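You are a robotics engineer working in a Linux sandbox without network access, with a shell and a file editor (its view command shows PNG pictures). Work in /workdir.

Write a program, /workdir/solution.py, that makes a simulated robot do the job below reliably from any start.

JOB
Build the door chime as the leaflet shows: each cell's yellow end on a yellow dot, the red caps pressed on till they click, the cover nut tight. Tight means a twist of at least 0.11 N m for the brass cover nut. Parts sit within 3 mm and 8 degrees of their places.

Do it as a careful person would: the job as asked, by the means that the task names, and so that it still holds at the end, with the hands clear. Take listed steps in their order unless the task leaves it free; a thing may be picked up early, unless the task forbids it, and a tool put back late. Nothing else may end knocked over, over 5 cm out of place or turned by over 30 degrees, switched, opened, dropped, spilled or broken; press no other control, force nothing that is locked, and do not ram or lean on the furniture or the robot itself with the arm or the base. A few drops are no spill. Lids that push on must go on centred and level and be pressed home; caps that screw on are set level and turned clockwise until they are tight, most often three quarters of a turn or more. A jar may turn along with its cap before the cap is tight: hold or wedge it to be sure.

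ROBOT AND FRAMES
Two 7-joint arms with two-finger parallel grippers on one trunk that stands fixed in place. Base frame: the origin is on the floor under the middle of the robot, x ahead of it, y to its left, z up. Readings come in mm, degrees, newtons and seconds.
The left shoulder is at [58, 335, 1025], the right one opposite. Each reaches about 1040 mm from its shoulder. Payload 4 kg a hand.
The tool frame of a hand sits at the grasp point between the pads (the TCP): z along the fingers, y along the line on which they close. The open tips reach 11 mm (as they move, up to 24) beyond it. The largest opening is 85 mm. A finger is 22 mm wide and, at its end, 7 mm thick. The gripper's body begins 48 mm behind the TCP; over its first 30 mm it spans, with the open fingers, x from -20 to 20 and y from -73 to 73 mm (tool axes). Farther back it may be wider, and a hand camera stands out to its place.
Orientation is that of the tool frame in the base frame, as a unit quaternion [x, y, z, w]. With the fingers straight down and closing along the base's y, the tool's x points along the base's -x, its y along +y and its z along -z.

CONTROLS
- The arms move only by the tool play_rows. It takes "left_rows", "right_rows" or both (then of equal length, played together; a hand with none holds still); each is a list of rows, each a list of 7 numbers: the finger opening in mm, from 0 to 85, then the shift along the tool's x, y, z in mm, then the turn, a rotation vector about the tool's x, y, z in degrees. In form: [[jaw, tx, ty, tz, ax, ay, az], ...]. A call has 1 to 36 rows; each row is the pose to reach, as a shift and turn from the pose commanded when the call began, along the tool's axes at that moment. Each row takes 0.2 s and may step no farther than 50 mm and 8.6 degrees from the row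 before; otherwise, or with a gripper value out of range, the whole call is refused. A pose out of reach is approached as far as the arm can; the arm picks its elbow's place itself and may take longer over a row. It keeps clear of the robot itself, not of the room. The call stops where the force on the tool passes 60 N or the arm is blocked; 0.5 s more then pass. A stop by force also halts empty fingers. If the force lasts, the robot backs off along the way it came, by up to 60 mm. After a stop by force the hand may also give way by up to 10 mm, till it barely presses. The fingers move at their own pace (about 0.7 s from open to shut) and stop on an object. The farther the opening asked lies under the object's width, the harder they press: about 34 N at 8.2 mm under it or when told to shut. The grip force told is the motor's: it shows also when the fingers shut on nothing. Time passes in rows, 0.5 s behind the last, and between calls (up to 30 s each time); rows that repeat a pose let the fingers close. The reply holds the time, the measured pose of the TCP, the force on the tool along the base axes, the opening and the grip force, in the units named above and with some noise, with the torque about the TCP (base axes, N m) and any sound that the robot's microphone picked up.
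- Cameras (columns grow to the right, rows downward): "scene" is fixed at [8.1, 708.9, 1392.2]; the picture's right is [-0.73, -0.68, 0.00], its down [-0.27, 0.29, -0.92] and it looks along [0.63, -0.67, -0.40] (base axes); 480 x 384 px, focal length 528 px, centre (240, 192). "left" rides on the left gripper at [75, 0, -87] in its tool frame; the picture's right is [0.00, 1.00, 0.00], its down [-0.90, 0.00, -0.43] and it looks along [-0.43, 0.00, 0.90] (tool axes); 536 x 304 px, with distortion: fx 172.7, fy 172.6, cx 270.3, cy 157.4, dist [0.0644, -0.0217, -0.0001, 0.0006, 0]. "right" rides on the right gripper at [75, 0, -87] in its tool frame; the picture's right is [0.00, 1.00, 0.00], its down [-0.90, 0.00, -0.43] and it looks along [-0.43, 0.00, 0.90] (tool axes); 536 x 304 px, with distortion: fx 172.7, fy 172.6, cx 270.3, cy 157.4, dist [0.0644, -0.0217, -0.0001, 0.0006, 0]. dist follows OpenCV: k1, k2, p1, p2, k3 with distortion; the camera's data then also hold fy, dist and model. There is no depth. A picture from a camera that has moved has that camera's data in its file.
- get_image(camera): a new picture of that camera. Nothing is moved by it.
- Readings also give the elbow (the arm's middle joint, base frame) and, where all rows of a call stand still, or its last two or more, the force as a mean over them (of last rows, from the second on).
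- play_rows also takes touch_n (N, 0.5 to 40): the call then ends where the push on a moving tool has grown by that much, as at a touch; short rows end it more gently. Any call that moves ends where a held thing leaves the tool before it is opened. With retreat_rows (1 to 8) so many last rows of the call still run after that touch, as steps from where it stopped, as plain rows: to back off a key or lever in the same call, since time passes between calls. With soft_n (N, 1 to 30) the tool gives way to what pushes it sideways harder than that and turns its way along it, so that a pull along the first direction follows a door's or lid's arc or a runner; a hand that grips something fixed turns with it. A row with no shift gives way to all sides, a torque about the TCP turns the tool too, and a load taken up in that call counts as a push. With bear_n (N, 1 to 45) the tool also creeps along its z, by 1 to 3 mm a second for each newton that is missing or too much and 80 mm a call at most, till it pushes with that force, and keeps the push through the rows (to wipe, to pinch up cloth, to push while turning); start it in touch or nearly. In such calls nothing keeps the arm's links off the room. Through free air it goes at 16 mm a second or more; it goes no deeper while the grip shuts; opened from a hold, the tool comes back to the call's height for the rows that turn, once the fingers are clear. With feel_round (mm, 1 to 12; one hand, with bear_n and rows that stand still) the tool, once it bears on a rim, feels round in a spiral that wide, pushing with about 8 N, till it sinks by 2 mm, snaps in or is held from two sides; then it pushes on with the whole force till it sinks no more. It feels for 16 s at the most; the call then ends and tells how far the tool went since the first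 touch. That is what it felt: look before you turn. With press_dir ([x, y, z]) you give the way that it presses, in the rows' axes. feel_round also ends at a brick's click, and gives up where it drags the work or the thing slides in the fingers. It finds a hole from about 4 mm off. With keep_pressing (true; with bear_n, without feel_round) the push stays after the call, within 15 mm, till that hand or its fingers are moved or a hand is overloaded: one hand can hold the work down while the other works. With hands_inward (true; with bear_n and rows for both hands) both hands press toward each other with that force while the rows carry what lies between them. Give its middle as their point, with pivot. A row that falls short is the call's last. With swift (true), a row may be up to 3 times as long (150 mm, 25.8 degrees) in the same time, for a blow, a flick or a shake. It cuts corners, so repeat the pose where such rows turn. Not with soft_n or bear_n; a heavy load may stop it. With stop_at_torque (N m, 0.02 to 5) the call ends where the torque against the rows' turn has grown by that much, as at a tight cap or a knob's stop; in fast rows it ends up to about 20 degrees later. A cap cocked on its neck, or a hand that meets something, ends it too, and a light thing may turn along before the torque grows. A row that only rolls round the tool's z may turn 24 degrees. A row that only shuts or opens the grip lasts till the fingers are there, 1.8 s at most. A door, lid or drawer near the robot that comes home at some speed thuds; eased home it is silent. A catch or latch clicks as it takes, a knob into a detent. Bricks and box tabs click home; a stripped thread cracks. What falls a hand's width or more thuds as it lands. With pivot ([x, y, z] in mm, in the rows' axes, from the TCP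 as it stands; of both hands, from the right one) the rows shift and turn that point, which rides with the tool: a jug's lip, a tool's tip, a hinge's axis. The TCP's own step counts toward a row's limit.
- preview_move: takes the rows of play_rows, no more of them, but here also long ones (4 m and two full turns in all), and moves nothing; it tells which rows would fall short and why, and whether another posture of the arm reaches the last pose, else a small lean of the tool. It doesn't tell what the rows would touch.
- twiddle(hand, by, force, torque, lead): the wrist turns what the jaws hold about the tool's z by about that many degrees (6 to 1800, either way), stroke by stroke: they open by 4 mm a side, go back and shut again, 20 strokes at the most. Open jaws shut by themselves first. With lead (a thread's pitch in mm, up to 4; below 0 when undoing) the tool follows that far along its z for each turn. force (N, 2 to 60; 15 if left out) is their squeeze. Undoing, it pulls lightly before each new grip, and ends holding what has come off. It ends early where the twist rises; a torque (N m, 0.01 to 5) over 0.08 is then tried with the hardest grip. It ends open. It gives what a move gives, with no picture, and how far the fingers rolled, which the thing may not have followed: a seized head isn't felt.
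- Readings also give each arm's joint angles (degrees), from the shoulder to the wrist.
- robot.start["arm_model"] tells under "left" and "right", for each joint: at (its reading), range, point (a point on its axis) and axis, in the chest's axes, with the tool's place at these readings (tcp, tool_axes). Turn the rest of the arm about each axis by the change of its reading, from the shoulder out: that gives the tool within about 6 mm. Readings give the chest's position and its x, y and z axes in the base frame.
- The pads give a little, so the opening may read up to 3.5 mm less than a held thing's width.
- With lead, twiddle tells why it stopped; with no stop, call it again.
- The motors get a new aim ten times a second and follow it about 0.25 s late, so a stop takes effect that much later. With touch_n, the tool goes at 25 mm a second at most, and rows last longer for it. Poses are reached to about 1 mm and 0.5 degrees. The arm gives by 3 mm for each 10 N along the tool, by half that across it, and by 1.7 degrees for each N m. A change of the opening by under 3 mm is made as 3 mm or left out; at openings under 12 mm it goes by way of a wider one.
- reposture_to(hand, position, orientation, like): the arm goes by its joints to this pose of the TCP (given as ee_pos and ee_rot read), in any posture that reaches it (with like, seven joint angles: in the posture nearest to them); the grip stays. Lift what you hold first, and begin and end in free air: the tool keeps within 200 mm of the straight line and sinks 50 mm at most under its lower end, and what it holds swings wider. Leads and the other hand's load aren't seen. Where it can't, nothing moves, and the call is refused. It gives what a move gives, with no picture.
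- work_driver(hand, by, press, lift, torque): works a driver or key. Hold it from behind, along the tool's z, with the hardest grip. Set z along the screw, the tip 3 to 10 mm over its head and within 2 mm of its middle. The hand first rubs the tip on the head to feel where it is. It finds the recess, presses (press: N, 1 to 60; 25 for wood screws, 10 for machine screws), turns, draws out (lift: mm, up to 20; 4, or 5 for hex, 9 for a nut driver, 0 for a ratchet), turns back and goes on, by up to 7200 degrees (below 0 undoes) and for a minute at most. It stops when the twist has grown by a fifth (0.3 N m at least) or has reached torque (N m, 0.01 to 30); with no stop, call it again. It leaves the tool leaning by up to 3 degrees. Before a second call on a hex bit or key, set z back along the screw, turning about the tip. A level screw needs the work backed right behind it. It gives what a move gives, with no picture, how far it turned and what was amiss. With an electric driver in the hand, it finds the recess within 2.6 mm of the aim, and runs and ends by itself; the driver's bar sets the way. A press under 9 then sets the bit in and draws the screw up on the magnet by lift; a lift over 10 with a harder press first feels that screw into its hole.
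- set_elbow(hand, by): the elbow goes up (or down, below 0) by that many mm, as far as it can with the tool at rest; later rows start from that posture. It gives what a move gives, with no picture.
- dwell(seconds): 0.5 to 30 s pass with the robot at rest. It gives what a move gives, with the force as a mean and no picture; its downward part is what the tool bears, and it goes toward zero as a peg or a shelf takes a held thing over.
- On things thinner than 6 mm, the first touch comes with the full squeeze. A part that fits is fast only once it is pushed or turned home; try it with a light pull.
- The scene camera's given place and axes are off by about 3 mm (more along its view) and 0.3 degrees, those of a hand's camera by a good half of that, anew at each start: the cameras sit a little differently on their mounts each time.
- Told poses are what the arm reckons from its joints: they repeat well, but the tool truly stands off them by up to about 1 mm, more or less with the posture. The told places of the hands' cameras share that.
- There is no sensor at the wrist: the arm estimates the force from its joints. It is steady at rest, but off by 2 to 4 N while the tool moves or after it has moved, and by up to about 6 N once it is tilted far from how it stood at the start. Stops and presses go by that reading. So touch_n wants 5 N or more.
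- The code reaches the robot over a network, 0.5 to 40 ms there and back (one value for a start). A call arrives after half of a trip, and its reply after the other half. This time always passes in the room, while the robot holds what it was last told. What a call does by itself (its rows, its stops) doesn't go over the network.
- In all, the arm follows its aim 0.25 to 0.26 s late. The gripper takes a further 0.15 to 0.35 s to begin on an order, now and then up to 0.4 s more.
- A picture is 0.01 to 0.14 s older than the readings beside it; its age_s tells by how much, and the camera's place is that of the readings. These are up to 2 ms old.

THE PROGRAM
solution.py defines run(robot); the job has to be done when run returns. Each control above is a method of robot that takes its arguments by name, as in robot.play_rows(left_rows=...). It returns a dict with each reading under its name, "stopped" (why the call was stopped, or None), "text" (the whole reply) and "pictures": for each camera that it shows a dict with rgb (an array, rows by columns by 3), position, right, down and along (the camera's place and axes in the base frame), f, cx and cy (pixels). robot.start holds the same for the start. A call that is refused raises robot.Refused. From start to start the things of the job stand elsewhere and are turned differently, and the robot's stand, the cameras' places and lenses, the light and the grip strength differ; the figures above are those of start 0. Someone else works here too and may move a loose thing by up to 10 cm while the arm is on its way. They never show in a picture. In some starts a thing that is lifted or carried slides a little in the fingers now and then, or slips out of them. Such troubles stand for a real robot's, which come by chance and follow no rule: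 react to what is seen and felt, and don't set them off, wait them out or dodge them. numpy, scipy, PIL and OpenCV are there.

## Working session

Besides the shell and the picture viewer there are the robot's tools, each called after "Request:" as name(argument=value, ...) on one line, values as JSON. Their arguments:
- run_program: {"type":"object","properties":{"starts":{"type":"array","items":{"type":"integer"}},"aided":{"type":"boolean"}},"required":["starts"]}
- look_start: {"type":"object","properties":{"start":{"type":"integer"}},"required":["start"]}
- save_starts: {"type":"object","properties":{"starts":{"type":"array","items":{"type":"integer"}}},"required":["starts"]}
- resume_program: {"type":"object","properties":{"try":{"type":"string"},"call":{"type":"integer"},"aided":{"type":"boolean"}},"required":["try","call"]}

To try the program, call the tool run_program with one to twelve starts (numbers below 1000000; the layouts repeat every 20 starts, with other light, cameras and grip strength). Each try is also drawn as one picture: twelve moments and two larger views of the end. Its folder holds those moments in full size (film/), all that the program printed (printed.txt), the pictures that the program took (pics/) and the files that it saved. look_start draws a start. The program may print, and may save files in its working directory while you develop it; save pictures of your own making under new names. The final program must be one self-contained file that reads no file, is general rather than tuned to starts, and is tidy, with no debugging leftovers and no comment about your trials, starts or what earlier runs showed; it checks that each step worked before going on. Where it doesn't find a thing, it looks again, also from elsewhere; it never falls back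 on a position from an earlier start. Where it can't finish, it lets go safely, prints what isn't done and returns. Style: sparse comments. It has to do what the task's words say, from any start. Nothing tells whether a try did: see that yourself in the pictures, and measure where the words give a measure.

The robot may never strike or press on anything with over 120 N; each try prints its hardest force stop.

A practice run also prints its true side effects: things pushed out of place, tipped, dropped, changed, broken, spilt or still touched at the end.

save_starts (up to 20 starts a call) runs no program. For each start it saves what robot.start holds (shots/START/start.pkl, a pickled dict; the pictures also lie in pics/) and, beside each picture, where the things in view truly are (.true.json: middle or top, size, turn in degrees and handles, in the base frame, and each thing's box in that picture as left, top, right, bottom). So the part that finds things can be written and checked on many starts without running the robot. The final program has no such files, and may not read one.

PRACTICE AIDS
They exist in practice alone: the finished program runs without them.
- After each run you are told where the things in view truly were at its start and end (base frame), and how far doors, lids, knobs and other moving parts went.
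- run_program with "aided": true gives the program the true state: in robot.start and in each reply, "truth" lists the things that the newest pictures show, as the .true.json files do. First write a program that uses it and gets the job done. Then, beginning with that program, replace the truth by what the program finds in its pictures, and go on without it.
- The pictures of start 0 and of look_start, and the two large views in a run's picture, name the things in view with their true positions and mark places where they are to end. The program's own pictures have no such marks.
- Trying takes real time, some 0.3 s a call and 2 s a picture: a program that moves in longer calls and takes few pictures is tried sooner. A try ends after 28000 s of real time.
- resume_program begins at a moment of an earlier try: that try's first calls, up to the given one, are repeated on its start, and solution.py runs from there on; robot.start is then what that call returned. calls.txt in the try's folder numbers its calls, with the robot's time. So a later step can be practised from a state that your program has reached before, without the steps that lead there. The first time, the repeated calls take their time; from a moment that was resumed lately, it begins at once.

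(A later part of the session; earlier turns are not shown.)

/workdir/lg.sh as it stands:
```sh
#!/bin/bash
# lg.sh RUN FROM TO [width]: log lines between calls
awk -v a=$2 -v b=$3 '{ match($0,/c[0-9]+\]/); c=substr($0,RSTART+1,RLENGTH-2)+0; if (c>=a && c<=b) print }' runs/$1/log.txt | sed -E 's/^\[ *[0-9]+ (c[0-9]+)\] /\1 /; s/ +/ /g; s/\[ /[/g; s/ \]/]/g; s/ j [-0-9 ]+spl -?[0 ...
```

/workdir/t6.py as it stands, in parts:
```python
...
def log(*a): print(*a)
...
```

```bash
cd /workdir && cat src/c_hand.py src/z_debug.py xinj.py
```

```text
# ---------------------------------------------------------------- the arms

FLIP = np.diag([-1.0, 1.0, -1.0, 1.0])
REACH, WRIST, TIPS = 722.0, 310.0, 24.0


def raised(T, by):
    return pose(z=by) @ T


def envelope(gap):
    """Points on the outside of a hand: fingers, knuckles, body, wrist and camera."""
    g, t = gap / 2, tip_reach(gap)
    parts = [box(l, 2 * w, z, z) for l in (0, 22) for w, z in ((g, -t), (g + 7, -t), (g + 12, 12 - t))]
    parts += [box(30, 2 * g + 64, 42 - t, 42 - t), box(40, g + 104, 50, 75)]
    parts += [cylinder(90, z, z)[::4] for z in range(90, 300, 40)]
    parts += [box(40, w, 70, 115, -78) for w in (0, 124)]
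    return np.vstack(parts)


class Slipped(Exception):
    pass


class Hand:
    """One arm. Its poses are the TCP's, with z up the fingers and x away from the camera."""

    def __init__(self, robot, side):
        self.robot, self.side = robot, side
        self.sign = 1 if side == "left" else -1
        self.shoulder = np.array(robot.start["chest position"]) + [58, 335 * self.sign, 0]
        self.clicks = 0
        self.read(robot.start)
        self.aim, self.jaw = self.at, 85.0
        self.mount, self.wood, self.chime = np.zeros(6), None, None
        self.load = self.grip = self.origin = None

    def read(self, reply):
        tool = np.eye(4)
        tool[:3, :3] = Rotation.from_quat(reply[self.side + "_ee_rot"]).as_matrix()
        tool[:3, 3] = reply[self.side + "_ee_pos"]
        self.at = tool @ FLIP
        self.gap = reply[self.side + "_opening"]
        self.squeeze = reply[self.side + "_grasp_force"]
        self.force = np.array(reply[self.side + "_ft_force"])
        self.elbow = np.array(reply[self.side + "_elbow"])
        self.joints = np.array(reply[self.side + "_joint angles"])
        self.clicks += any(line.startswith("heard") and ("snap" in line or "click" in line)
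                           for line in reply["text"].splitlines())

    def holds(self, part):
        return self.squeeze > 2 and -5.5 < self.gap - part.width < 3

    def pinches(self):
        return self.squeeze > 2 and self.gap > 2

    def look(self):
        reply = self.robot.get_image(camera=self.side)
        view = View(reply["pictures"][self.side], self.mount, self.at @ FLIP, self.gap, self.wood)
        if self.wood is None:
            self.wood = view.wood
        keep(self, reply, view)  #D
        return view

    def slack(self, H):
        return REACH - np.linalg.norm(apply(H, [0, 0, WRIST]) - self.shoulder)

    def bearing(self, H):
        return np.degrees(np.arctan2(H[1, 3] - self.shoulder[1], H[0, 3] - self.shoulder[0]))

    def roll(self, H):
        """How far the last joint stands from its outer stop; it goes from about -10 to 335."""
        return wrap(self.sign * (yaw_of(H) - self.bearing(H)) - 160) + 160

    def strain(self, H):
        """A cost for a pose: out of reach, across the trunk, near the wrist's stops."""
        roll, bearing = self.roll(H), np.radians(self.bearing(H))
        wrist_out = H[:2, 2] @ [np.cos(bearing), np.sin(bearing)]
        steep = max(0, tilt_of(H) - 25) / 30
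        return (2 * max(0, -self.slack(raised(H, 25)), self.slack(H) - 400) + max(0, -self.sign * H[1, 3] - 130)
                + 0.5 * max(0, 10 - roll, roll - 320) + 8 * max(0, -5 - roll, roll - 330)
                + steep * max(0, 100 * wrist_out + 25, 60 - roll, roll - 250) + abs(self.coordinates(H)[6]) / 30)

    def facing(self, H, yaw=0.0):
        """An upright pose at H's place, as near to this yaw as the last joint likes."""
        roll = wrap(self.sign * (yaw - self.bearing(H)) - 80) + 80
        return pose(*H[:3, 3], self.bearing(H) + self.sign * max(roll, 30))

    def leaned(self, H):
        """H, leaning outwards about the fingertips as little as brings it within reach."""
        b = np.radians(self.bearing(H))
        axis = H[:3, :3].T @ [np.sin(b), -np.cos(b), 0]
        for angle in np.arange(0, 25, 0.5):
            leaning = H @ pose(z=-TIPS) @ twist(np.r_[0, 0, 0, axis * angle]) @ pose(z=TIPS)
            if self.slack(leaning) >= 0:
                break
        return leaning

    def coordinates(self, H):
        yaw = self.bearing(H) + self.sign * self.roll(H)
        return np.r_[H[:3, 3], untwist(inv(pose(*H[:3, 3], yaw)) @ H)[3:], yaw]

    def move(self, *goals, jaw=None, step=45.0, rest=0, **options):
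        """Goes through the poses and stays for rest rows. Returns why it stopped, or None."""
        self.jaw = self.jaw if jaw is None else float(jaw)
        points = [self.coordinates(self.aim)]
        for goal in goals or [self.aim]:
            a, b = points[-1], self.coordinates(goal)
            far, turn = np.linalg.norm((b - a)[:3]), np.linalg.norm((b - a)[3:6]) + abs(b[6] - a[6])
            if far > 0.02 or turn > 0.02 or len(points) == 1:
                points += list(np.linspace(a, b, 1 + int(np.ceil(max(far / step, turn / 8, 1))))[1:])
        points += points[-1:] * rest
        while len(points) > 1:
            count = int(np.cumprod([abs(p[6] - points[0][6]) < 170 for p in points[1:37]]).sum())
            way = [pose(*p[:3], p[6]) @ twist(np.r_[0, 0, 0, p[3:6]]) for p in points[1:count + 1]]
            rows = [[self.jaw, *map(float, untwist(FLIP @ inv(self.aim) @ H @ FLIP))] for H in way]
            reply = self.robot.play_rows(**{self.side + "_rows": rows}, **options)
            self.read(reply)
            miss = untwist(inv(way[-1]) @ self.at)
            trace(self, way[-1], reply, options)  #D
            if self.load and not self.holds(self.load):
                self.aim, self.load = self.at, None
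                raise Slipped
            if reply["stopped"]:
                self.aim = self.at
                return reply["stopped"]
            if np.linalg.norm(self.force) > 10:
                self.aim = way[-1]
            else:
                self.aim = self.at if np.abs(miss).max() > 2.5 else way[-1] @ twist(miss / 2)
                if np.linalg.norm(miss[:3]) > 15 or np.linalg.norm(miss[3:]) > 8:
                    return "the arm fell short"
            points = [self.coordinates(self.aim)] + points[count:] * (count + 1 < len(points))
        return None

    def splay(self):
        """How far the elbow stands out of the upright plane through shoulder and wrist."""
        x, y, _ = apply(self.at, [0, 0, WRIST]) - self.shoulder
        return self.sign * (self.elbow - self.shoulder) @ [-y, x, 0] / np.hypot(x, y)

    def raise_elbow(self):
        """Keeps the elbow away from the walls."""
        if self.splay() > 45:
            self.follow(self.robot.set_elbow(hand=self.side, by=60))

    def wound_up(self):
        return self.splay() > 110 or np.abs(self.joints[[0, 2, 4]]).max() > 135

    def unwind(self):
        """Brings the joints back to an upright posture, with the tool where it is."""
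        tool = self.at @ FLIP
        like = [-self.sign * self.bearing(self.at), 15, 0, 80, 0, 85, 170 - self.roll(self.at)]
        self.follow(self.robot.reposture_to(hand=self.side, position=tool[:3, 3].tolist(), like=list(map(float, like)),
                                            orientation=Rotation.from_matrix(tool[:3, :3]).as_quat().tolist()))

    def follow(self, reply):
        self.read(reply)
        self.aim = self.at
        trace(self, self.aim, reply, "FOLLOW")  #D

    def set_jaw(self, jaw):
        self.load = None
        self.move(jaw=jaw, rest=2)

    def rise(self, by, **options):
        return self.move(self.leaned(raised(self.aim, by)), **options)

    def twiddle(self, by, torque):
        """Turns a nut clockwise. Tells whether the twist rose to the torque."""
        reply = self.robot.twiddle(hand=self.side, by=by, force=15, torque=torque, lead=1.0)
        self.follow(reply)
        self.jaw = self.gap
        return "rose to the torque" in (reply["stopped"] or "")


import pickle, time, sys
np.set_printoptions(precision=2, suppress=True, linewidth=220)
_t0 = time.time(); _n = [0, 0]; TAG = ['']; _f = open('log.txt', 'w')
def log(*a):
    print(f"[{time.time() - _t0:4.0f} c{_n[1]}]", *[round(float(x), 2) if isinstance(x, (float, np.floating)) else x for x in a], file=_f); _f.flush()
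def keep(hand, reply, view):
    _n[0] += 1; _n[1] += 1
    d = dict(picture=reply["pictures"][hand.side], mount=hand.mount, tool=view.tool, gap=view.gap, wood=hand.wood, side=hand.side, chime=hand.chime, tag=TAG[0], truth=reply.get('truth'))
    d['picture'] = dict(d['picture']); d['picture']['rgb'] = cv2.imencode('.png', np.ascontiguousarray(d['picture']['rgb']))[1].tobytes()
    pickle.dump(d, open(f"v{_n[0]:03d}.pkl", "wb")); view.n = _n[0]
    log(f"  view {_n[0]} {hand.side} {TAG[0]}")
def trace(hand, goal, reply, options):
    _n[1] += 1
    C = hand.chime if hand.chime is not None else np.eye(4)
    sound = [l for l in reply["text"].split("\n") if ':' not in l or not l.startswith(('time', 'left', 'right', 'chest', 'head pan', 'stops so far'))]
    log(f"    {hand.side[0]} at", (inv(C) @ hand.at)[:3, 3], f"yaw {yaw_of(hand.at):.0f} tilt {tilt_of(hand.at):.1f} err", C[:3, :3].T @ (hand.at[:3, 3] - goal[:3, 3]), "F", C[:3, :3].T @ hand.force, "gap", hand.gap, hand.squeeze,
        f"j {' '.join('%.0f' % a for a in reply[hand.side + '_joint angles'])} spl {hand.splay():.0f}", options or '', ' | '.join(s[:200].replace('the force on the tool changed by as much as was asked; the commanded pose now lies on the row\'s line, as far along as the tool got', 'TOUCH') for s in sound))
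OFF = {}

STATE = None
import io, base64, zlib
class _P(pickle.Pickler):
    def persistent_id(self, o):
        if isinstance(o, Part): return o.name
        if o is _robot[0]: return 'robot'
        if o is Hand: return 'Hand'
class _U(pickle.Unpickler):
    def persistent_load(self, n): return _robot[0] if n == 'robot' else Hand if n == 'Hand' else next(p for p in KIT if p.name == n)
_robot = [None]
def dump(job, left):
    _robot[0] = job.robot
    d = {k: v for k, v in vars(job).items() if k not in ('left', 'right', 'active', 'robot')}
    f = io.BytesIO(); _P(f).dump((left, d, vars(job.left), vars(job.right), job.active and job.active.side, list(_n)))
    open(f'state{_n[1]}.bin', 'wb').write(f.getvalue())
def restore(job):
    if STATE is None: return 0
    _robot[0] = job.robot
    left, d, l, r, a, n = _U(io.BytesIO(zlib.decompress(base64.b64decode(STATE)))).load()
    vars(job).update(d); vars(job.left).update(l); vars(job.right).update(r); job.active = a and getattr(job, a); _n[:] = n
    return left
_read0, _init0 = Hand.read, Hand.__init__
def _init(self, robot, side):
    if STATE is None: return _init0(self, robot, side)
    self.robot = robot
Hand.__init__ = _init

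import random
class Proxy:
    """practice only: opens the fingers in mid-carry"""
    def __init__(s, r): s.r = r; s.job = None; s.arm = False; s.rng = random.Random(int(r.start['pictures']['scene']['rgb'].astype(int).sum())); s.over = 0.55
    def __getattr__(s, n): return getattr(s.r, n)
    def play_rows(s, **k):
        key = next(n for n in k if n.endswith('_rows')); h = s.job and s.job.active
        if s.arm and h and h.load and len(k[key]) > 5 and 'touch_n' not in k:
            P = [apply(inv(h.chime) @ h.aim @ FLIP @ twist(r[1:]) @ FLIP, [0, 0, 0]) for r in k[key]]
            idx = [i for i, p in enumerate(P[:-2]) if i > 0]
            on = [i for i in idx if abs(P[i][0]) < 150 and abs(P[i][1]) < 70]
            i = max(s.rng.choice(on if on and s.rng.random() < s.over else idx) - 2, 0); s.arm = False
            log('INJECT', h.load.name, P[i])
            k[key] = [r if n < i else [h.load.width + 8] + r[1:] for n, r in enumerate(k[key])][:i + 5]
        return s.r.play_rows(**k)
RATE = {'cell': 0.15, 'grommet': 0.25, 'cap': 0.3, 'coil': 0.5, 'clamp': 0.4, 'long bar': 0.3, 'short bar': 0.3, 'cover': 0.4, 'nut': 0.5}
_fetch, _run, _install = Job.fetch, run, Job.install
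def fetch(self, part, seat):
    hand = _fetch(self, part, seat)
    self.robot.job = self
    self.robot.arm = self.fresh and self.robot.rng.random() < RATE[part.name]; self.fresh = False
    return hand
def install(self, part, seat):
    self.fresh = True
    _install(self, part, seat)
Job.fetch, Job.install = fetch, install
def run(robot): _run(Proxy(robot))
```

```bash
cd /workdir && cat src/a_vision.py
```

```text
"""Builds the door chime: cells, clamp, coil, grommets, tone bars, caps, cover, nut.

Lengths are in mm, angles in degrees, poses are 4x4 matrices. A part's frame has its
origin in the middle of its underside. The chime's frame is that of its base plate:
x towards the coil's end, y towards the long bar, z up from the bench.
"""
import copy
from contextlib import suppress
from dataclasses import dataclass, replace

import cv2
import numpy as np
from scipy import ndimage
from scipy.spatial.transform import Rotation


# ---------------------------------------------------------------- geometry

def pose(x=0.0, y=0.0, z=0.0, yaw=0.0):
    T = np.eye(4)
    T[:3, :3] = Rotation.from_euler("z", yaw, degrees=True).as_matrix()
    T[:3, 3] = x, y, z
    return T


def twist(v):
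    """The pose of a shift v[:3] and a rotation vector v[3:6]."""
    T = np.eye(4)
    T[:3, :3] = Rotation.from_rotvec(np.array(v[3:6], float), degrees=True).as_matrix()
    T[:3, 3] = v[:3]
    return T


def rolled(angle):
    return twist([0, 0, 0, angle, 0, 0])


def pitched(angle):
    return twist([0, 0, 0, 0, angle, 0])


def untwist(T):
    return np.r_[T[:3, 3], Rotation.from_matrix(T[:3, :3]).as_rotvec(degrees=True)]


def inv(T):
    return np.linalg.inv(T)


def apply(T, points):
    return np.asarray(points, float) @ T[:3, :3].T + T[:3, 3]


def yaw_of(T):
    return float(np.degrees(np.arctan2(T[1, 0], T[0, 0])))


def tilt_of(T):
    return float(np.degrees(np.arccos(np.clip(T[2, 2], -1, 1))))


def roll_of(T):
    return float(np.degrees(np.arctan2(T[2, 1], T[2, 2])))


def wrap(angle, period=360.0):
    return (angle + period / 2) % period - period / 2


def apart(A, B):
    return float(np.hypot(*(A[:2, 3] - B[:2, 3])))


def box(length, width, z0, z1, x=0.0, y=0.0):
    return np.array([[x + i * length / 2, y + j * width / 2, z]
                     for z in {z0, z1} for i in (-1, 1) for j in (-1, 1)], float)


def rounded(length, width, z0, z1, r, x=0.0):
    rings = [(r * (1 - np.cos(a)), r * (1 - np.sin(a))) for a in np.radians([0, 30, 60, 90])]
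    return np.vstack([box(length - 2 * d, width - 2 * d, z0 + h, z1 - h, x) for d, h in rings])


def cylinder(diameter, z0, z1, x=0.0, y=0.0):
    a = np.linspace(0, 2 * np.pi, 32, endpoint=False)
    ring = np.c_[x + np.cos(a) * diameter / 2, y + np.sin(a) * diameter / 2]
    return np.vstack([np.c_[ring, np.full(len(a), z)] for z in {z0, z1}])


def rod(diameter, x0, x1, z):
    return cylinder(diameter, x0, x1)[:, ::-1] + [0, 0, z]


# ---------------------------------------------------------------- pictures

# Mixes of red, green and blue (each relative to the bench's wood) in which a material stands out.
TINTS = {"white": (-1, 0, 1), "brass": (-1.5, 2, -0.5), "red": (1, -1, 0), "cell": (-1, 2, -1),
         "dark": (-1, 0, 0), "blue": (-1, 0, 0.6), "light": (0, 1, 0), "not dark": (1, 0, 0),
         "not brass": (1.5, -2, 0.5)}


def ramp(value, low, high):
    return np.clip((value - low) / (high - low), 0, 1)


def likeness(colour, material):
    """From 0 to 1, how much colours (relative to the wood) look like a material."""
    r, g, b = np.moveaxis(np.maximum(colour, 0.01), -1, 0)
    warm, yellow = np.log(r / g), np.log(g / b)
    tests = {
        "wood": lambda: ramp(abs(warm), 0.22, 0.12) * ramp(yellow, -0.35, -0.2) * ramp(r, 0.2, 0.35),
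        "white": lambda: ramp(yellow, -0.1, -0.25) * ramp(g, 0.55, 0.8) * ramp(warm, -0.6, -0.45),
        "dark": lambda: ramp(r, 0.45, 0.3) * ramp(warm, -0.6, -0.4) * ramp(yellow, 0.9, 0.5),
        "red": lambda: ramp(warm, 0.22, 0.42) * ramp(yellow, 0.9, 0.6) * ramp(r, 0.12, 0.22),
        "orange": lambda: ramp(warm, 0.2, 0.35) * ramp(yellow, 0.3, 0.6) * ramp(r, 0.25, 0.4),
        "brown": lambda: ramp(warm, 0.08, 0.18) * ramp(g, 0.7, 0.5),
        "blue": lambda: ramp(warm, -0.35, -0.6) * ramp(yellow, -0.4, -0.7),
        "green": lambda: ramp(warm, -0.35, -0.65) * ramp(yellow, -0.55, -0.35),
        "brass": lambda: (ramp(yellow - 11 * warm, 0.35, 0.65) * ramp(yellow, 0.25, 0.45)
                          * ramp(warm, -0.45, -0.3) * ramp(r, 0.2, 0.35)),
    }
    return tests[material]().astype(np.float32)


def tip_reach(gap):
    """How far the fingertips stand beyond the TCP."""
    return float(np.interp(gap, [0, 20, 30, 40, 60, 85], [24, 24, 23.3, 22.3, 18.7, 11]))


def gripper_solids(gap):
    g, t = gap / 2, tip_reach(gap)
    solids = [box(40, 80, -70, -48)]
    for s in (-1, 1):
        solids.append(box(22, 12, t - 42, t - 3, 0, s * (g + 6)))
        solids.append(np.vstack([box(26, 33, t - 40, t - 40, 0, s * (g + 16.5)),
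                                 box(36, 55 + g / 3, -62, -62, 0, s * (36 + g / 6))]))
    return solids


class View:
    """A hand camera's picture, with the camera's corrected pose."""

    def __init__(self, picture, mount, tool, gap, wood=None):
        self.told = np.eye(4)
        axes = np.c_[picture["right"], picture["down"], picture["along"]]
        self.told[:3, :3] = Rotation.from_matrix(axes).as_matrix()
        self.told[:3, 3] = picture["position"]
        self.place(mount)
        self.tool, self.gap = tool, gap
        self.focal = np.array([picture["f"], picture.get("fy", picture["f"])])
        self.centre = np.array([picture["cx"], picture["cy"]])
        self.dist = np.array(picture.get("dist", np.zeros(5)), float)
        self.rgb = np.asarray(picture["rgb"], np.float32)[..., :3]
        self.clear = np.pad(np.ones(np.subtract(self.rgb.shape[:2], 4), np.uint8), 2)
        self.hide(apply(tool, solid) for solid in gripper_solids(gap))
        self.wood = self.wood_colour(wood)
        self.colour = (self.rgb + 4) / (self.wood + 4)

    def place(self, mount):
        self.camera = self.told @ twist(mount)
        self.eye = self.camera[:3, 3]

    def hide(self, solids):
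        for solid in solids:
            points = np.linspace(solid[:, None], solid[None], 13).reshape(-1, 3)
            points = points[(points - self.eye) @ self.camera[:3, 2] > 10]
            if len(points):
                cv2.fillConvexPoly(self.clear, cv2.convexHull(self.project(points).round().astype(np.int32)), 0)

    def without(self, solids):
        other = copy.copy(self)
        other.clear = self.clear.copy()
        other.hide(solids)
        return other

    def wood_colour(self, guess):
        pixels = self.rgb[self.clear > 0][::5] + 4
        hue = np.log(pixels[:, :2] / pixels[:, 1:])
        usable = (pixels[:, 0] > 60) & (pixels[:, 0] < 254)
        if guess is None:
            aim, span = np.array([0.3, 0.7]), np.array([0.15, 0.35])
        else:
            aim, span = np.log((guess[:2] + 4) / (guess[1:] + 4)), np.array([0.06, 0.2])
        alike = usable & (np.abs(hue - aim) < span).all(1)
        if alike.sum() < 1000 and guess is not None:
            return guess
        return (np.median(pixels[alike if alike.any() else usable], axis=0) - 4).astype(np.float32)

    def flat(self, points):
        p = (np.asarray(points, float) - self.eye) @ self.camera[:3, :3]
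        return p[..., :2] / np.maximum(p[..., 2:], 1.0)

    def project(self, points):
        q = self.flat(points)
        x, y = q[..., 0], q[..., 1]
        k1, k2, p1, p2, k3 = self.dist
        r = np.minimum(x * x + y * y, 3.3)
        g = 1 + r * (k1 + r * (k2 + r * k3))
        bent = np.stack([x * g + 2 * p1 * x * y + p2 * (r + 2 * x * x),
                         y * g + 2 * p2 * x * y + p1 * (r + 2 * y * y)], -1)
        return np.clip(bent * self.focal + self.centre, -3000, 3000)

    def sample(self, image, pixels, method=cv2.INTER_LINEAR):
        pixels = np.asarray(pixels, np.float32)
        return cv2.remap(image, pixels[..., 0], pixels[..., 1], method)

    def tint(self, name):
        return self.colour @ np.array(TINTS[name], np.float32)

    def colours_at(self, points):
        """Colours at a grid of points, and whether each is in sight."""
        pixels = self.project(points)
        return self.sample(self.colour, pixels), self.sample(self.clear, pixels, cv2.INTER_NEAREST) > 0


def find_edges(view, shape, T, reach):
    """Looks across the outlines of a shape's solids for the picture's edges.

    Returns the outline points (in the shape's frame), their outward normals and the
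    edges' places (in the picture), and a weight for each."""
    found = []
    for tint in sorted({tint for _, tint in shape}):
        points, tangents = [], []
        for solid in (s for s, t in shape if t == tint):
            flat = view.flat(apply(T, solid)) * view.focal
            ring = cv2.convexHull(flat.astype(np.float32), returnPoints=False)[:, 0]
            a, b = ring, np.roll(ring, -1)
            lengths = np.linalg.norm(flat[b] - flat[a], axis=1) + 1e-9
            ends = np.cumsum(lengths)
            count = int(np.clip(ends[-1] / 2, 16, 400))
            along = (np.arange(count) + 0.5) * ends[-1] / count
            k = np.searchsorted(ends, along)
            step = solid[b[k]] - solid[a[k]]
            points.append(solid[b[k]] - step * ((ends[k] - along) / lengths[k])[:, None])
            tangents.append(step / np.linalg.norm(step, axis=1, keepdims=True))
        points, tangents = np.vstack(points), np.vstack(tangents)
        pixels = view.project(apply(T, points))
        d = view.project(apply(T, points + 0.2 * tangents)) - pixels
        normals = np.c_[d[:, 1], -d[:, 0]] / (np.linalg.norm(d, axis=1, keepdims=True) + 1e-12)
        offsets = np.arange(-reach - 1.5, reach + 1.51, 0.25)
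        lines = pixels[:, None] + offsets[None, :, None] * normals[:, None]
        near = lines[:, np.abs(offsets) <= 1.5]
        seen = view.sample(view.clear, near, cv2.INTER_NEAREST).all(1)
        profile = view.sample(view.tint(tint), lines, cv2.INTER_CUBIC)
        drop = -4 * ndimage.gaussian_filter1d(profile, 2.5, axis=1, order=1, mode="nearest")
        drop *= view.sample(view.clear, lines, cv2.INTER_NEAREST)
        best = 6 + np.argmax((drop * (1 - 0.4 * (offsets / reach) ** 2))[:, 6:-6], axis=1)
        before, peak, after = (drop[np.arange(len(best)), best + i] for i in (-1, 0, 1))
        fine = 0.5 * (after - before) / np.maximum(2 * peak - before - after, 1e-6)
        edges = pixels + normals * (offsets[best] + 0.25 * np.clip(fine, -3, 3))[:, None]
        usual = np.percentile(peak[seen], 70) if seen.any() else 1.0
        weight = np.clip(peak / max(0.7 * usual, 0.04), 0, 1) ** 2 * (peak > 0.02) * (np.abs(fine) < 3)
        found.append([part[seen] for part in (points, normals, edges, weight)])
    return [np.concatenate(parts) for parts in zip(*found)]


def solve(misses, weights, x, prior, spread, scale):
    """Robust Gauss-Newton steps; returns the estimate and its standard deviations."""
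    for _ in range(4):
        r = misses(x)
        J = np.stack([(misses(x + 0.01 * e) - r) / 0.01 for e in np.eye(len(x))], 1)
        w = 3 * weights / (1 + (r / scale) ** 2) ** 2
        H = J.T @ (J * w[:, None]) + np.diag(1 / spread ** 2)
        x = x - np.linalg.solve(H, J.T @ (w * r) + (x - prior) / spread ** 2)
    return x, np.sqrt(np.diag(np.linalg.inv(H)))


class Fit:
    """The pose near T at which a shape's outlines lie on the edges in the views.

    spread tells how far it may differ from T along and about the shape's own axes."""

    def __init__(self, views, shape, T, spread, reach=6):
        spread = np.r_[np.maximum(spread, 1e-3), 0.3]
        x = np.zeros(7)
        for span in (reach, reach, (reach + 2) / 2, 2, 1.5):
            edges = [find_edges(view, shape, T @ twist(x), span) for view in views]
            weights = np.concatenate([e[3] for e in edges])

            def misses(x):
                at = T @ twist(x)
                return np.concatenate([((view.project(apply(at, points)) - seen) * normals).sum(1) + x[6]
                                       for view, (points, normals, seen, _) in zip(views, edges)])

            x, sigma = solve(misses, weights, x, np.zeros(7), spread, max(0.5, span - 1))
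        self.pose, self.sigma, self.swell = T @ twist(x), sigma[:6], x[6]
        good = (np.abs(misses(x)) < 0.7) & (weights > 0.2)
        self.support = int(good.sum())
        self.score = self.support / max(len(good), 8)
```

```bash
cd /workdir && cat > rc.sh <<'EOF'
#!/bin/bash
# rc.sh RUN : recovery-related lines
grep -E "\] (INJECT|SLIPPED|NOT |not seen|RETRIEVE|located|stances|ends|resting|release|PUT BACK|STALL)|passed its limit|blocked|thud|crack" runs/$1/log.txt | sed -E 's/^\[ *[0-9]+ (c[0-9]+)\] /\1 /; s/ +/ /g; s/\[ /[/g; s/ \]/]/g; s/err \[[^]]*\]//; s/ j [-0-9 ]+spl -?[0-9]+//' | cut -c1-${2:-130}
EOF
chmod +x rc.sh; for s in 0 2; do echo "== $s"; ./rc.sh 023_start$s | head -70; done; cat t6.py t9.py tile.py
```

```text
== 0
c83 located cell 0.74 0.75 145 [625.66 177.52 916.85] 0.45
c83 resting 0.05 0.45 0.19 0.78 True 0.0
c124 located cell 0.74 0.76 148 [626.17 132. 916.88] 0.3
c124 resting 0.08 0.3 0.13 0.77 True 0.0
c165 located cell 0.75 0.74 144 [625.95 222.08 917.08] 3.12
c165 resting 0.28 3.12 1.36 0.78 True 0.0
c203 located cell 0.74 0.78 152 [625.71 266.54 916.65] 0.44
c203 resting -0.15 0.44 -0.19 0.78 True 0.0
c242 located clamp 0.38 0.89 451 [493.22 -270.94 931.02] 36.0
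c242 resting 2.53 36.0 -0.09 0.78 True 0.0
c258 located clamp 0.39 0.88 442 [491.63 -270.58 931.03] 35.7
c258 resting 2.53 35.7 -0.11 0.75 True 0.0
c274 located clamp 0.38 0.9 456 [489.47 -270.6 931.13] 36.76
c274 resting 2.63 36.76 -0.03 0.81 True 0.0
c290 located clamp 0.38 0.91 459 [490.27 -270.35 930.86] 35.06
c290 resting 2.36 35.06 -0.09 0.77 True 0.0
c306 located clamp 0.38 0.87 441 [489.28 -270.39 931.16] 36.62
c306 resting 2.67 36.62 0.04 0.76 True 0.0
c322 located clamp 0.39 0.9 455 [487.32 -270.1 931.46] 34.03
c322 resting 2.97 34.03 0.17 0.76 True 0.0
c338 located clamp 0.38 0.87 444 [486.92 -269.81 931.45] 34.53
c338 resting 2.95 34.53 0.16 0.72 True 0.0
c354 located clamp 0.38 0.89 450 [487.87 -269.63 931.28] 36.29
c354 resting 2.78 36.29 -0.1 0.76 True 0.0
c370 located clamp 0.38 0.92 464 [487.11 -269.96 931.43] 34.13
c370 resting 2.94 34.13 0.23 0.76 True 0.0
c386 located clamp 0.38 0.91 460 [486.71 -269.57 931.16] 33.52
c386 resting 2.67 33.52 0.13 0.78 True 0.0
c402 located clamp 0.39 0.9 455 [486.34 -269.54 931.11] 34.29
c402 resting 2.61 34.29 -0.09 0.78 True 0.0
c418 located clamp 0.39 0.9 457 [486.18 -269.22 931.15] 34.78
c418 resting 2.66 34.78 0.1 0.75 True 0.0
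== 2
c99 INJECT cell [-93.77 32.49 99.43]
c100 SLIPPED cell
c108 located cell 0.58 0.89 185 [505.72 16.56 919.23] 0.26
c116 located cell 0.66 0.9 177 [505.62 16.27 919.15] 0.48
c116 resting 1.95 0.48 0.21 0.67 False 0.0
c116 RETRIEVE cell 2.01 14.2 3.5 0.0 [-105.05 32.39 7.45 0.29 -0.42 71.85]
c121 release 33.84 26.18 [-300.31 -95. 29.15] 110.21 0.0
c121 PUT BACK
c134 located cell 0.55 0.89 172 [382.05 215.28 911.48] 1.16
c134 resting -0.32 1.16 0.5 0.9 True 0.0
c166 SLIPPED cell
c174 located cell 0.49 0.91 178 [384.14 202.95 911.38] 0.51
c174 resting -0.42 0.51 0.22 0.89 True 0.0
c206 INJECT clamp [91.91 -20.72 99.04]
c207 SLIPPED clamp
c215 located clamp 0.32 0.56 287 [448.67 -183.91 927.59] 44.16
c223 located clamp 0.27 0.48 248 [448.6 -183.33 926.51] 93.22
c223 resting 5.41 93.22 1.58 0.38 False 0.0
c223 RETRIEVE clamp 6.34 9 7.0 0.0 [98.95 -26.17 14.92 -3.12 -1.42 9.9]
c237 located clamp 0.31 0.76 387 [442.55 -185.64 920.84] 40.19
c237 resting -0.26 40.19 2.72 0.57 False 0.0
c237 RETRIEVE clamp 4.28 14.0 1.5 0.0 [99.09 -30.2 11.9 15.01 1.89 -0.83]
c252 located clamp 0.33 0.73 369 [447.26 -184.77 919.9] 43.85
c252 resting -1.2 43.85 1.97 0.58 False 0.0
c252 RETRIEVE clamp 19.26 14.0 4.5 0.0 [98.31 -30.09 10.95 15.01 1.35 -0.68]
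c267 located clamp 0.33 0.73 374 [452.8 -184.72 921.06] 42.87
c267 resting -0.04 42.87 -2.8 0.61 False 0.0
c267 RETRIEVE clamp 9.27 14.0 1.5 0.0 [98.68 -30.05 12.11 15.01 1.97 -0.66]
c282 located clamp 0.34 0.72 368 [458.89 -184.03 920.52] 43.05
c282 resting -0.58 43.05 2.65 0.58 False 0.0
c282 RETRIEVE clamp 19.72 14.0 1.5 19.75 [98.58 -29.99 11.58 -3.08 23.46 -178.26]
c287 release 65.76 11.34 [-4.81 -74.97 27.08] 126.99 0.0
c287 PUT BACK
c300 located clamp 0.2 0.52 254 [397.66 -72.43 910.47] 71.64
c300 resting 1.37 71.64 -0.1 0.65 True 0.0
c300 RETRIEVE clamp 12.55 9 7.0 0.0 [-15.96 -88.85 -0.89 0.53 23.08 175.29]
c314 located clamp 0.2 0.63 305 [387.93 -65.76 910.15] 69.12
c314 resting 1.05 69.12 -1.17 0.76 True 120.0
c314 RETRIEVE clamp 21.14 9 8.5 -39.5 [-23.53 -97.25 -1.21 -15.02 -0.4 -3.44]
c328 located clamp 0.24 0.54 265 [382.58 -64.63 910.93] 85.97
c328 resting 1.83 85.97 -0.68 0.76 True 120.0
c328 RETRIEVE clamp 31.74 9 7.0 -39.5 [-25. -101.15 -0.65 -0.92 -6.21 176.98]
c342 located clamp 0.21 0.53 259 [402.28 -59.8 912.48] 76.43
c342 resting 3.38 76.43 -0.4 0.75 True 120.0
c342 RETRIEVE clamp 17.52 9 7.0 0.0 [-28.74 -82.65 1.07 1.46 -20.58 -173.12]
c357 located clamp 0.22 0.63 308 [396.66 -68.49 912.62] 73.35
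c357 resting 3.52 73.35 0.61 0.68 True 74.81
c357 RETRIEVE clamp 20.9 9 7.0 0.0 [-20.2 -88.72 1.25 1.77 -22.75 -173.08]
c372 located clamp 0.2 0.55 268 [390.14 -61.89 911.84] 71.61
c372 resting 2.74 71.61 -0.27 0.72 True 120.0
c372 RETRIEVE clamp 22.04 9 7.0 39.5 [-27.18 -94.9 0.48 -14.98 -0.89 5.23]
import glob,pickle,time,sys
for f in sorted(glob.glob('src/[abcd]_*.py')): exec(compile(open(f).read(),f,'exec'))
from tile import tile
np.set_printoptions(precision=2,suppress=True,linewidth=200)
def log(*a): print(*a)
def load(run,n,mount=None):
    d=pickle.load(open(sorted(glob.glob(f'runs/{run}*'),key=len)[0]+f'/v{n:03d}.pkl','rb')); p=d['picture']; p['rgb']=cv2.imdecode(np.frombuffer(p['rgb'],np.uint8),1)
    v=View(p,d['mount'] if mount is None else mount,d['tool'],d['gap'],d['wood']); v.d=d; v.n=n; v.C=d['chime']; return v
def draw(v,items=(),sc=2,reach=1.5,mask=True):
    im=cv2.resize(v.rgb[...,::-1].astype(np.uint8),None,fx=sc,fy=sc,interpolation=cv2.INTER_CUBIC)
    if mask:
        cs,_=cv2.findContours(cv2.resize(v.clear,None,fx=sc,fy=sc,interpolation=cv2.INTER_NEAREST),cv2.RETR_LIST,cv2.CHAIN_APPROX_NONE); cv2.drawContours(im,cs,-1,(255,0,255),1)
    for shape,T in items:
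        p,n,ed,w=find_edges(v,shape,T,reach); uv=v.project(apply(T,p))
        for a,b,k in zip(uv,ed,w):
            ok=np.linalg.norm(a-b)<.7 and k>.2
            cv2.circle(im,tuple(np.round((a+.5)*sc-.5).astype(int)),1 if sc>2 else 0,(0,255,0) if ok else (0,0,255),-1)
    return np.ascontiguousarray(im[::-1,::-1])
if __name__=='__main__':
    run=sys.argv[1]; sc=float(sys.argv[2]); cols=int(sys.argv[3]); ns=[int(a) for a in sys.argv[4:]]
    cv2.imwrite('mine/o.png',tile([draw(load(run,n),sc=sc,mask=False) for n in ns],cols,1,ns))
from t6 import *
def crop(v,items,P,sc=4,w=60,h=45):
    im=draw(v,items,sc)[::-1,::-1]; u,r=((v.project(P)+.5)*sc).astype(int); u=np.clip(u,w*sc,im.shape[1]-w*sc); r=np.clip(r,h*sc,im.shape[0]-h*sc)
    return np.ascontiguousarray(im[r-h*sc:r+h*sc,u-w*sc:u+w*sc][::-1,::-1])
if __name__=='__main__':
  ims=[]
  for run,n,part,c in [('007_start14',17,CELL,(626,150)),('007_start14',15,CELL,(626,150)),('007_start6',17,CELL,(460,250)),('007_start14',9,COVER,(783,-325)),('007_start14',7,COVER,(783,-325)),('007_start14',9,COIL,(660,-245)),('007_start14',8,COIL,(660,-245)),('007_start6',9,COIL,(520,-225)),('007_start14',9,NUT,(660,-380)),('007_start14',8,NUT,(660,-380)),('007_start6',6,NUT,(332,-52)),('007_start6',2,NUT,(332,-52))]:
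    v=load(run,n); cs=candidates(v,part,np.r_[c,905.+part.rests[0]],100 if part is CELL else 40); items=[]
    for T in cs:
        f=lying([v],part,T,4); m=[round(share(v,a,apply(T,p)),2) for a,p in part.marks]
        print(run,n,part.name,T[:2,3],round(yaw_of(T)),m,'->',f.pose[:2,3],round(yaw_of(f.pose)),round(f.score,2))
        if all(x>.4 for x in m): items.append((part.shape,f.pose))
    P=np.r_[c,915.]; ims.append(crop(v,items,P,w=58))
    l=v.rgb.copy(); v.rgb=np.dstack([likeness(v.colour,part.patch[0])*255]*3); ims.append(crop(v,[],P,w=58))
  cv2.imwrite('mine/o.png',tile(ims,6,0.7))
import sys, cv2, numpy as np
def tile(ims, cols, scale=1, labels=None):
    h=max(i.shape[0] for i in ims); w=max(i.shape[1] for i in ims)
    rows=(len(ims)+cols-1)//cols
    out=np.zeros((rows*h,cols*w,3),np.uint8)
    for k,i in enumerate(ims):
        i=i.copy()
        if labels: cv2.putText(i,str(labels[k]),(4,16),0,0.55,(0,255,255),2)
        r,c=divmod(k,cols); out[r*h:r*h+i.shape[0],c*w:c*w+i.shape[1]]=i
    if scale!=1: out=cv2.resize(out,None,fx=scale,fy=scale,interpolation=cv2.INTER_CUBIC if scale>1 else cv2.INTER_AREA)
    return out
```

```bash
cd /workdir && ./lg.sh 023_start0 0 30 170 | grep -v "  view" | head -50; echo; ./lg.sh 023_start0 66 92 170
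```

```text
c1 l at [404.9 218.2 1120.3] yaw 0 tilt 0.0 err [0. 0. 0.] F [0. 0. 0.1] gap 85.2 0.0 FOLLOW 
c2 l at [400.2 400.3 1105.] yaw 41 tilt 0.1 err [0.2 0.3 0.2] F [0.5 -1.8 -0.1] gap 85.2 0.0 
c3 r at [420. -186.5 1120.2] yaw 0 tilt 0.1 err [0. 0. 0.] F [0.9 -1. -0.3] gap 85.2 0.1 FOLLOW 
c4 r at [399.9 -69.6 1114.5] yaw 0 tilt 0.1 err [-0.1 0.4 -0.3] F [-0.1 -0.3 0.8] gap 85.2 0.0 
c5 view 1 right 
c6 r at [31.85 -179.9 218.56] yaw 0 tilt 0.1 err [0. 0. 0.] F [0.1 -0.5 -0.3] gap 85.2 0.1 FOLLOW 
c7 r at [-29.78 1.29 55.56] yaw 0 tilt 0.1 err [0.22 1.29 0.56] F [0.4 -0.2 1.1] gap 0.0 26.6 
c8 r at [-29.88 1.59 50.76] yaw 0 tilt 0.4 err [0.12 1.59 35.76] F [-1.1 -0.5 -0.2] gap 0.0 27.4 {tn: 7} row 3 : TOUCH
c9 r at [-29.48 0.79 50.56] yaw -0 tilt 0.6 err [0.52 0.79 35.56] F [-0.1 -1.4 -0.4] gap 0.0 26.4 {tn: 7} row 2 : TOUCH
c10 r at [-29.48 1.79 50.96] yaw -0 tilt 0.1 err [0.52 1.79 35.96] F [0.6 -0.3 0.2] gap 0.0 27.0 {tn: 7} row 2 : TOUCH
c11 r at [30.21 -1. 115.86] yaw -3 tilt 0.1 err [0.21 -1. -0.1] F [-0.4 -0.5 0.7] gap 85.2 0.1 
c12 view 2 right 
c13 r at [30.12 0.01 115.86] yaw -93 tilt 0.2 err [0.12 0.01 -0.1] F [0.5 -0.6 0.2] gap 85.2 0.1 
c14 view 3 right 
c15 r at [30.01 -0.89 116.16] yaw 177 tilt 0.3 err [0.01 -0.89 0.2] F [0.8 -0.6 0.1] gap 85.2 0.0 
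c16 view 4 right 
c17 r at [29.62 -0.49 115.96] yaw 87 tilt 0.3 err [-0.38 -0.49 -0.] F [-0. -0.9 -0.6] gap 85.2 0.1 
c18 view 5 right 
c18 mount right [-0.14 3.55 -7.03 0.06 0.13 0.07] [571.77 -34.56 911.99 0. 0. -89.9] [0.9701986754966887, 0.9921259842519685, 0.937037037037037, 0.9420289855072463]
c18 dots [[0.0, 0.806816041469574], [0.7036353163421154, 0.0], [0.0, 0.7344897836446762], [0.9049708694219589, 0.0]]
c19 r at [12.82 -8.69 117.71] yaw -109 tilt 0.1 err [-0.19 0.26 -0.3] F [0.7 0.1 0.1] gap 85.2 0.1 
c20 r at [0.2 -19.97 130.51] yaw -0 tilt 0.2 err [0.2 0.03 0.51] F [0.8 -0.2 0.4] gap 85.2 0.2 
c21 view 6 right 
c22 r at [170.12 -10.05 130.01] yaw -15 tilt 0.4 err [0.12 -0.05 0.01] F [0.7 -0.7 -0.2] gap 85.2 0.0 
c23 view 7 right 
c24 r at [290.32 -9.55 129.31] yaw -29 tilt 0.3 err [0.32 0.45 -0.69] F [0.3 -0.6 0.1] gap 85.2 0.1 
c25 view 8 right 
c26 r at [279.46 130.57 180.61] yaw -28 tilt 24.9 err [-0.54 0.57 0.61] F [-0.8 -1.6 -0.1] gap 85.2 0.0 
c27 view 9 right 
c28 r at [189.75 130.02 179.31] yaw -20 tilt 25.2 err [-0.25 0.02 -0.69] F [0.4 -0.8 0.5] gap 85.2 0.1 
c29 view 10 right 
c30 r at [309.05 -172.68 193.11] yaw -60 tilt 0.2 err [-0.66 -0.4 0.3] F [-0.4 0.1 -1.] gap 85.2 0.0 

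c66 l at [-182.54 40.86 119.6] yaw -80 tilt 0.2 err [-0.17 0.23 -0.59] F [-0.1 0.2 -0.5] gap 85.2 0.1 
c67 view 23 left stray cell
c67 plan cell left 0.01 [-212.69 54. 5.4] [0. 0. 27.5 0. 0. 0.]
c68 l at [-200.44 42.24 111.] yaw 117 tilt 0.3 err [0.15 0.1 0.55] F [-0.3 -1.1 -0.4] gap 24.0 0.0 
c69 l at [-213.85 51.42 73.6] yaw 0 tilt 0.2 err [-0.28 -0.71 0.31] F [-0.1 0.1 -0.1] gap 24.0 0.0 
c70 view 24 left hover cell
c70 seen [-2.88 -0.62 -0. 0. 0. 0.13] [0.875]
c71 l at [-212.85 49.12 55.4] yaw 0 tilt 0.0 err [0.1 -0.13 0.11] F [-0.4 -0.3 0.6] gap 24.0 0.0 
c72 l at [-212.85 49.42 40.] yaw 0 tilt 0.1 err [0.1 0.17 -0.59] F [-0.1 0.3 0.9] gap 24.0 0.0 {tn: 7} 
c73 l at [-212.65 49.82 42.3] yaw 0 tilt 0.1 err [0.25 0.48 2.] F [0. -0.5 2.9] gap 6.0 0.1 
c74 l at [-212.65 49.42 40.5] yaw 0 tilt 0.1 err [0.12 -0.16 -0.8] F [-1. -0.2 0.3] gap 24.0 0.1 
c75 l at [-212.65 49.22 74.6] yaw 0 tilt 0.1 err [0.06 -0.28 -0.5] F [0.4 0. 0.6] gap 24.0 0.1 
c76 l at [-209.12 28.73 120.3] yaw 14 tilt 0.2 err [0.09 0.12 0.11] F [-0. 0.2 -0.5] gap 85.2 0.1 
c77 view 25 left stray cell
c78 l at [-198.25 46.64 120.2] yaw 104 tilt 0.0 err [0.15 -0.21 0.01] F [0.3 -1.1 -0.2] gap 85.2 0.0 
c79 view 26 left stray cell
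c80 l at [-216.16 57.92 120.] yaw -166 tilt 0.3 err [0.48 0.25 -0.19] F [-0.3 0.1 0.] gap 85.2 0.0 
c81 view 27 left stray cell
c82 l at [-228.14 39. 120.1] yaw -76 tilt 0.2 err [-0.68 -0.42 -0.09] F [-1.3 -0.8 0.6] gap 85.2 0.1 
c83 view 28 left stray cell
c83 located cell 0.74 0.75 145 [625.66 177.52 916.85] 0.45
c83 resting 0.05 0.45 0.19 0.78 True 0.0
c83 plan cell left 0.02 [-212.03 54.37 -2.29] [0. 0. 27.5 0. 0. 0.]
c84 l at [-218.94 42.11 111.1] yaw 119 tilt 0.2 err [0.16 0.61 0.55] F [-0.9 0.2 0.8] gap 24.5 0.0 
c85 l at [-213.35 52.52 65.2] yaw 1 tilt 0.1 err [-0.44 0.02 -0.4] F [0.9 0.7 -0.5] gap 24.5 0.0 
c86 view 29 left hover cell
c86 seen [-0.13 -0.27 -0. 0. -0. -1.3] [0.859375]
c87 l at [-212.25 52.52 47.7] yaw -1 tilt 0.2 err [0.39 0.15 0.1] F [0.5 -0.6 0.7] gap 24.5 0.1 
c88 l at [-212.35 51.82 32.7] yaw -1 tilt 0.1 err [0.29 -0.55 -0.2] F [-0.8 -0.4 -0.3] gap 24.5 0.0 {tn: 7} 
c89 l at [-212.15 51.92 32.8] yaw -1 tilt 0.4 err [0.34 -0.18 0.] F [-0. 0.2 -0.2] gap 14.0 28.2 
c90 l at [-212.75 51.82 45.1] yaw -1 tilt 0.4 err [-0.43 -0.19 0.3] F [0. -0.4 -0.3] gap 14.0 28.6 
c91 l at [-0.34 38.99 100.3] yaw -0 tilt 1.7 err [0.01 -0.49 0.31] F [0. -0.4 0.1] gap 14.0 28.3 
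c92 view 30 left offer cell
c92 chime [-0.41 -0.09 0.06] 0.97 340 [0.06 0.04 0.03] 0.09
c92 held [0.79 0.04 0. -0. 0. -0.] 0.88 29 [0.19 0.14 0. 0. 0. 0.] True
```

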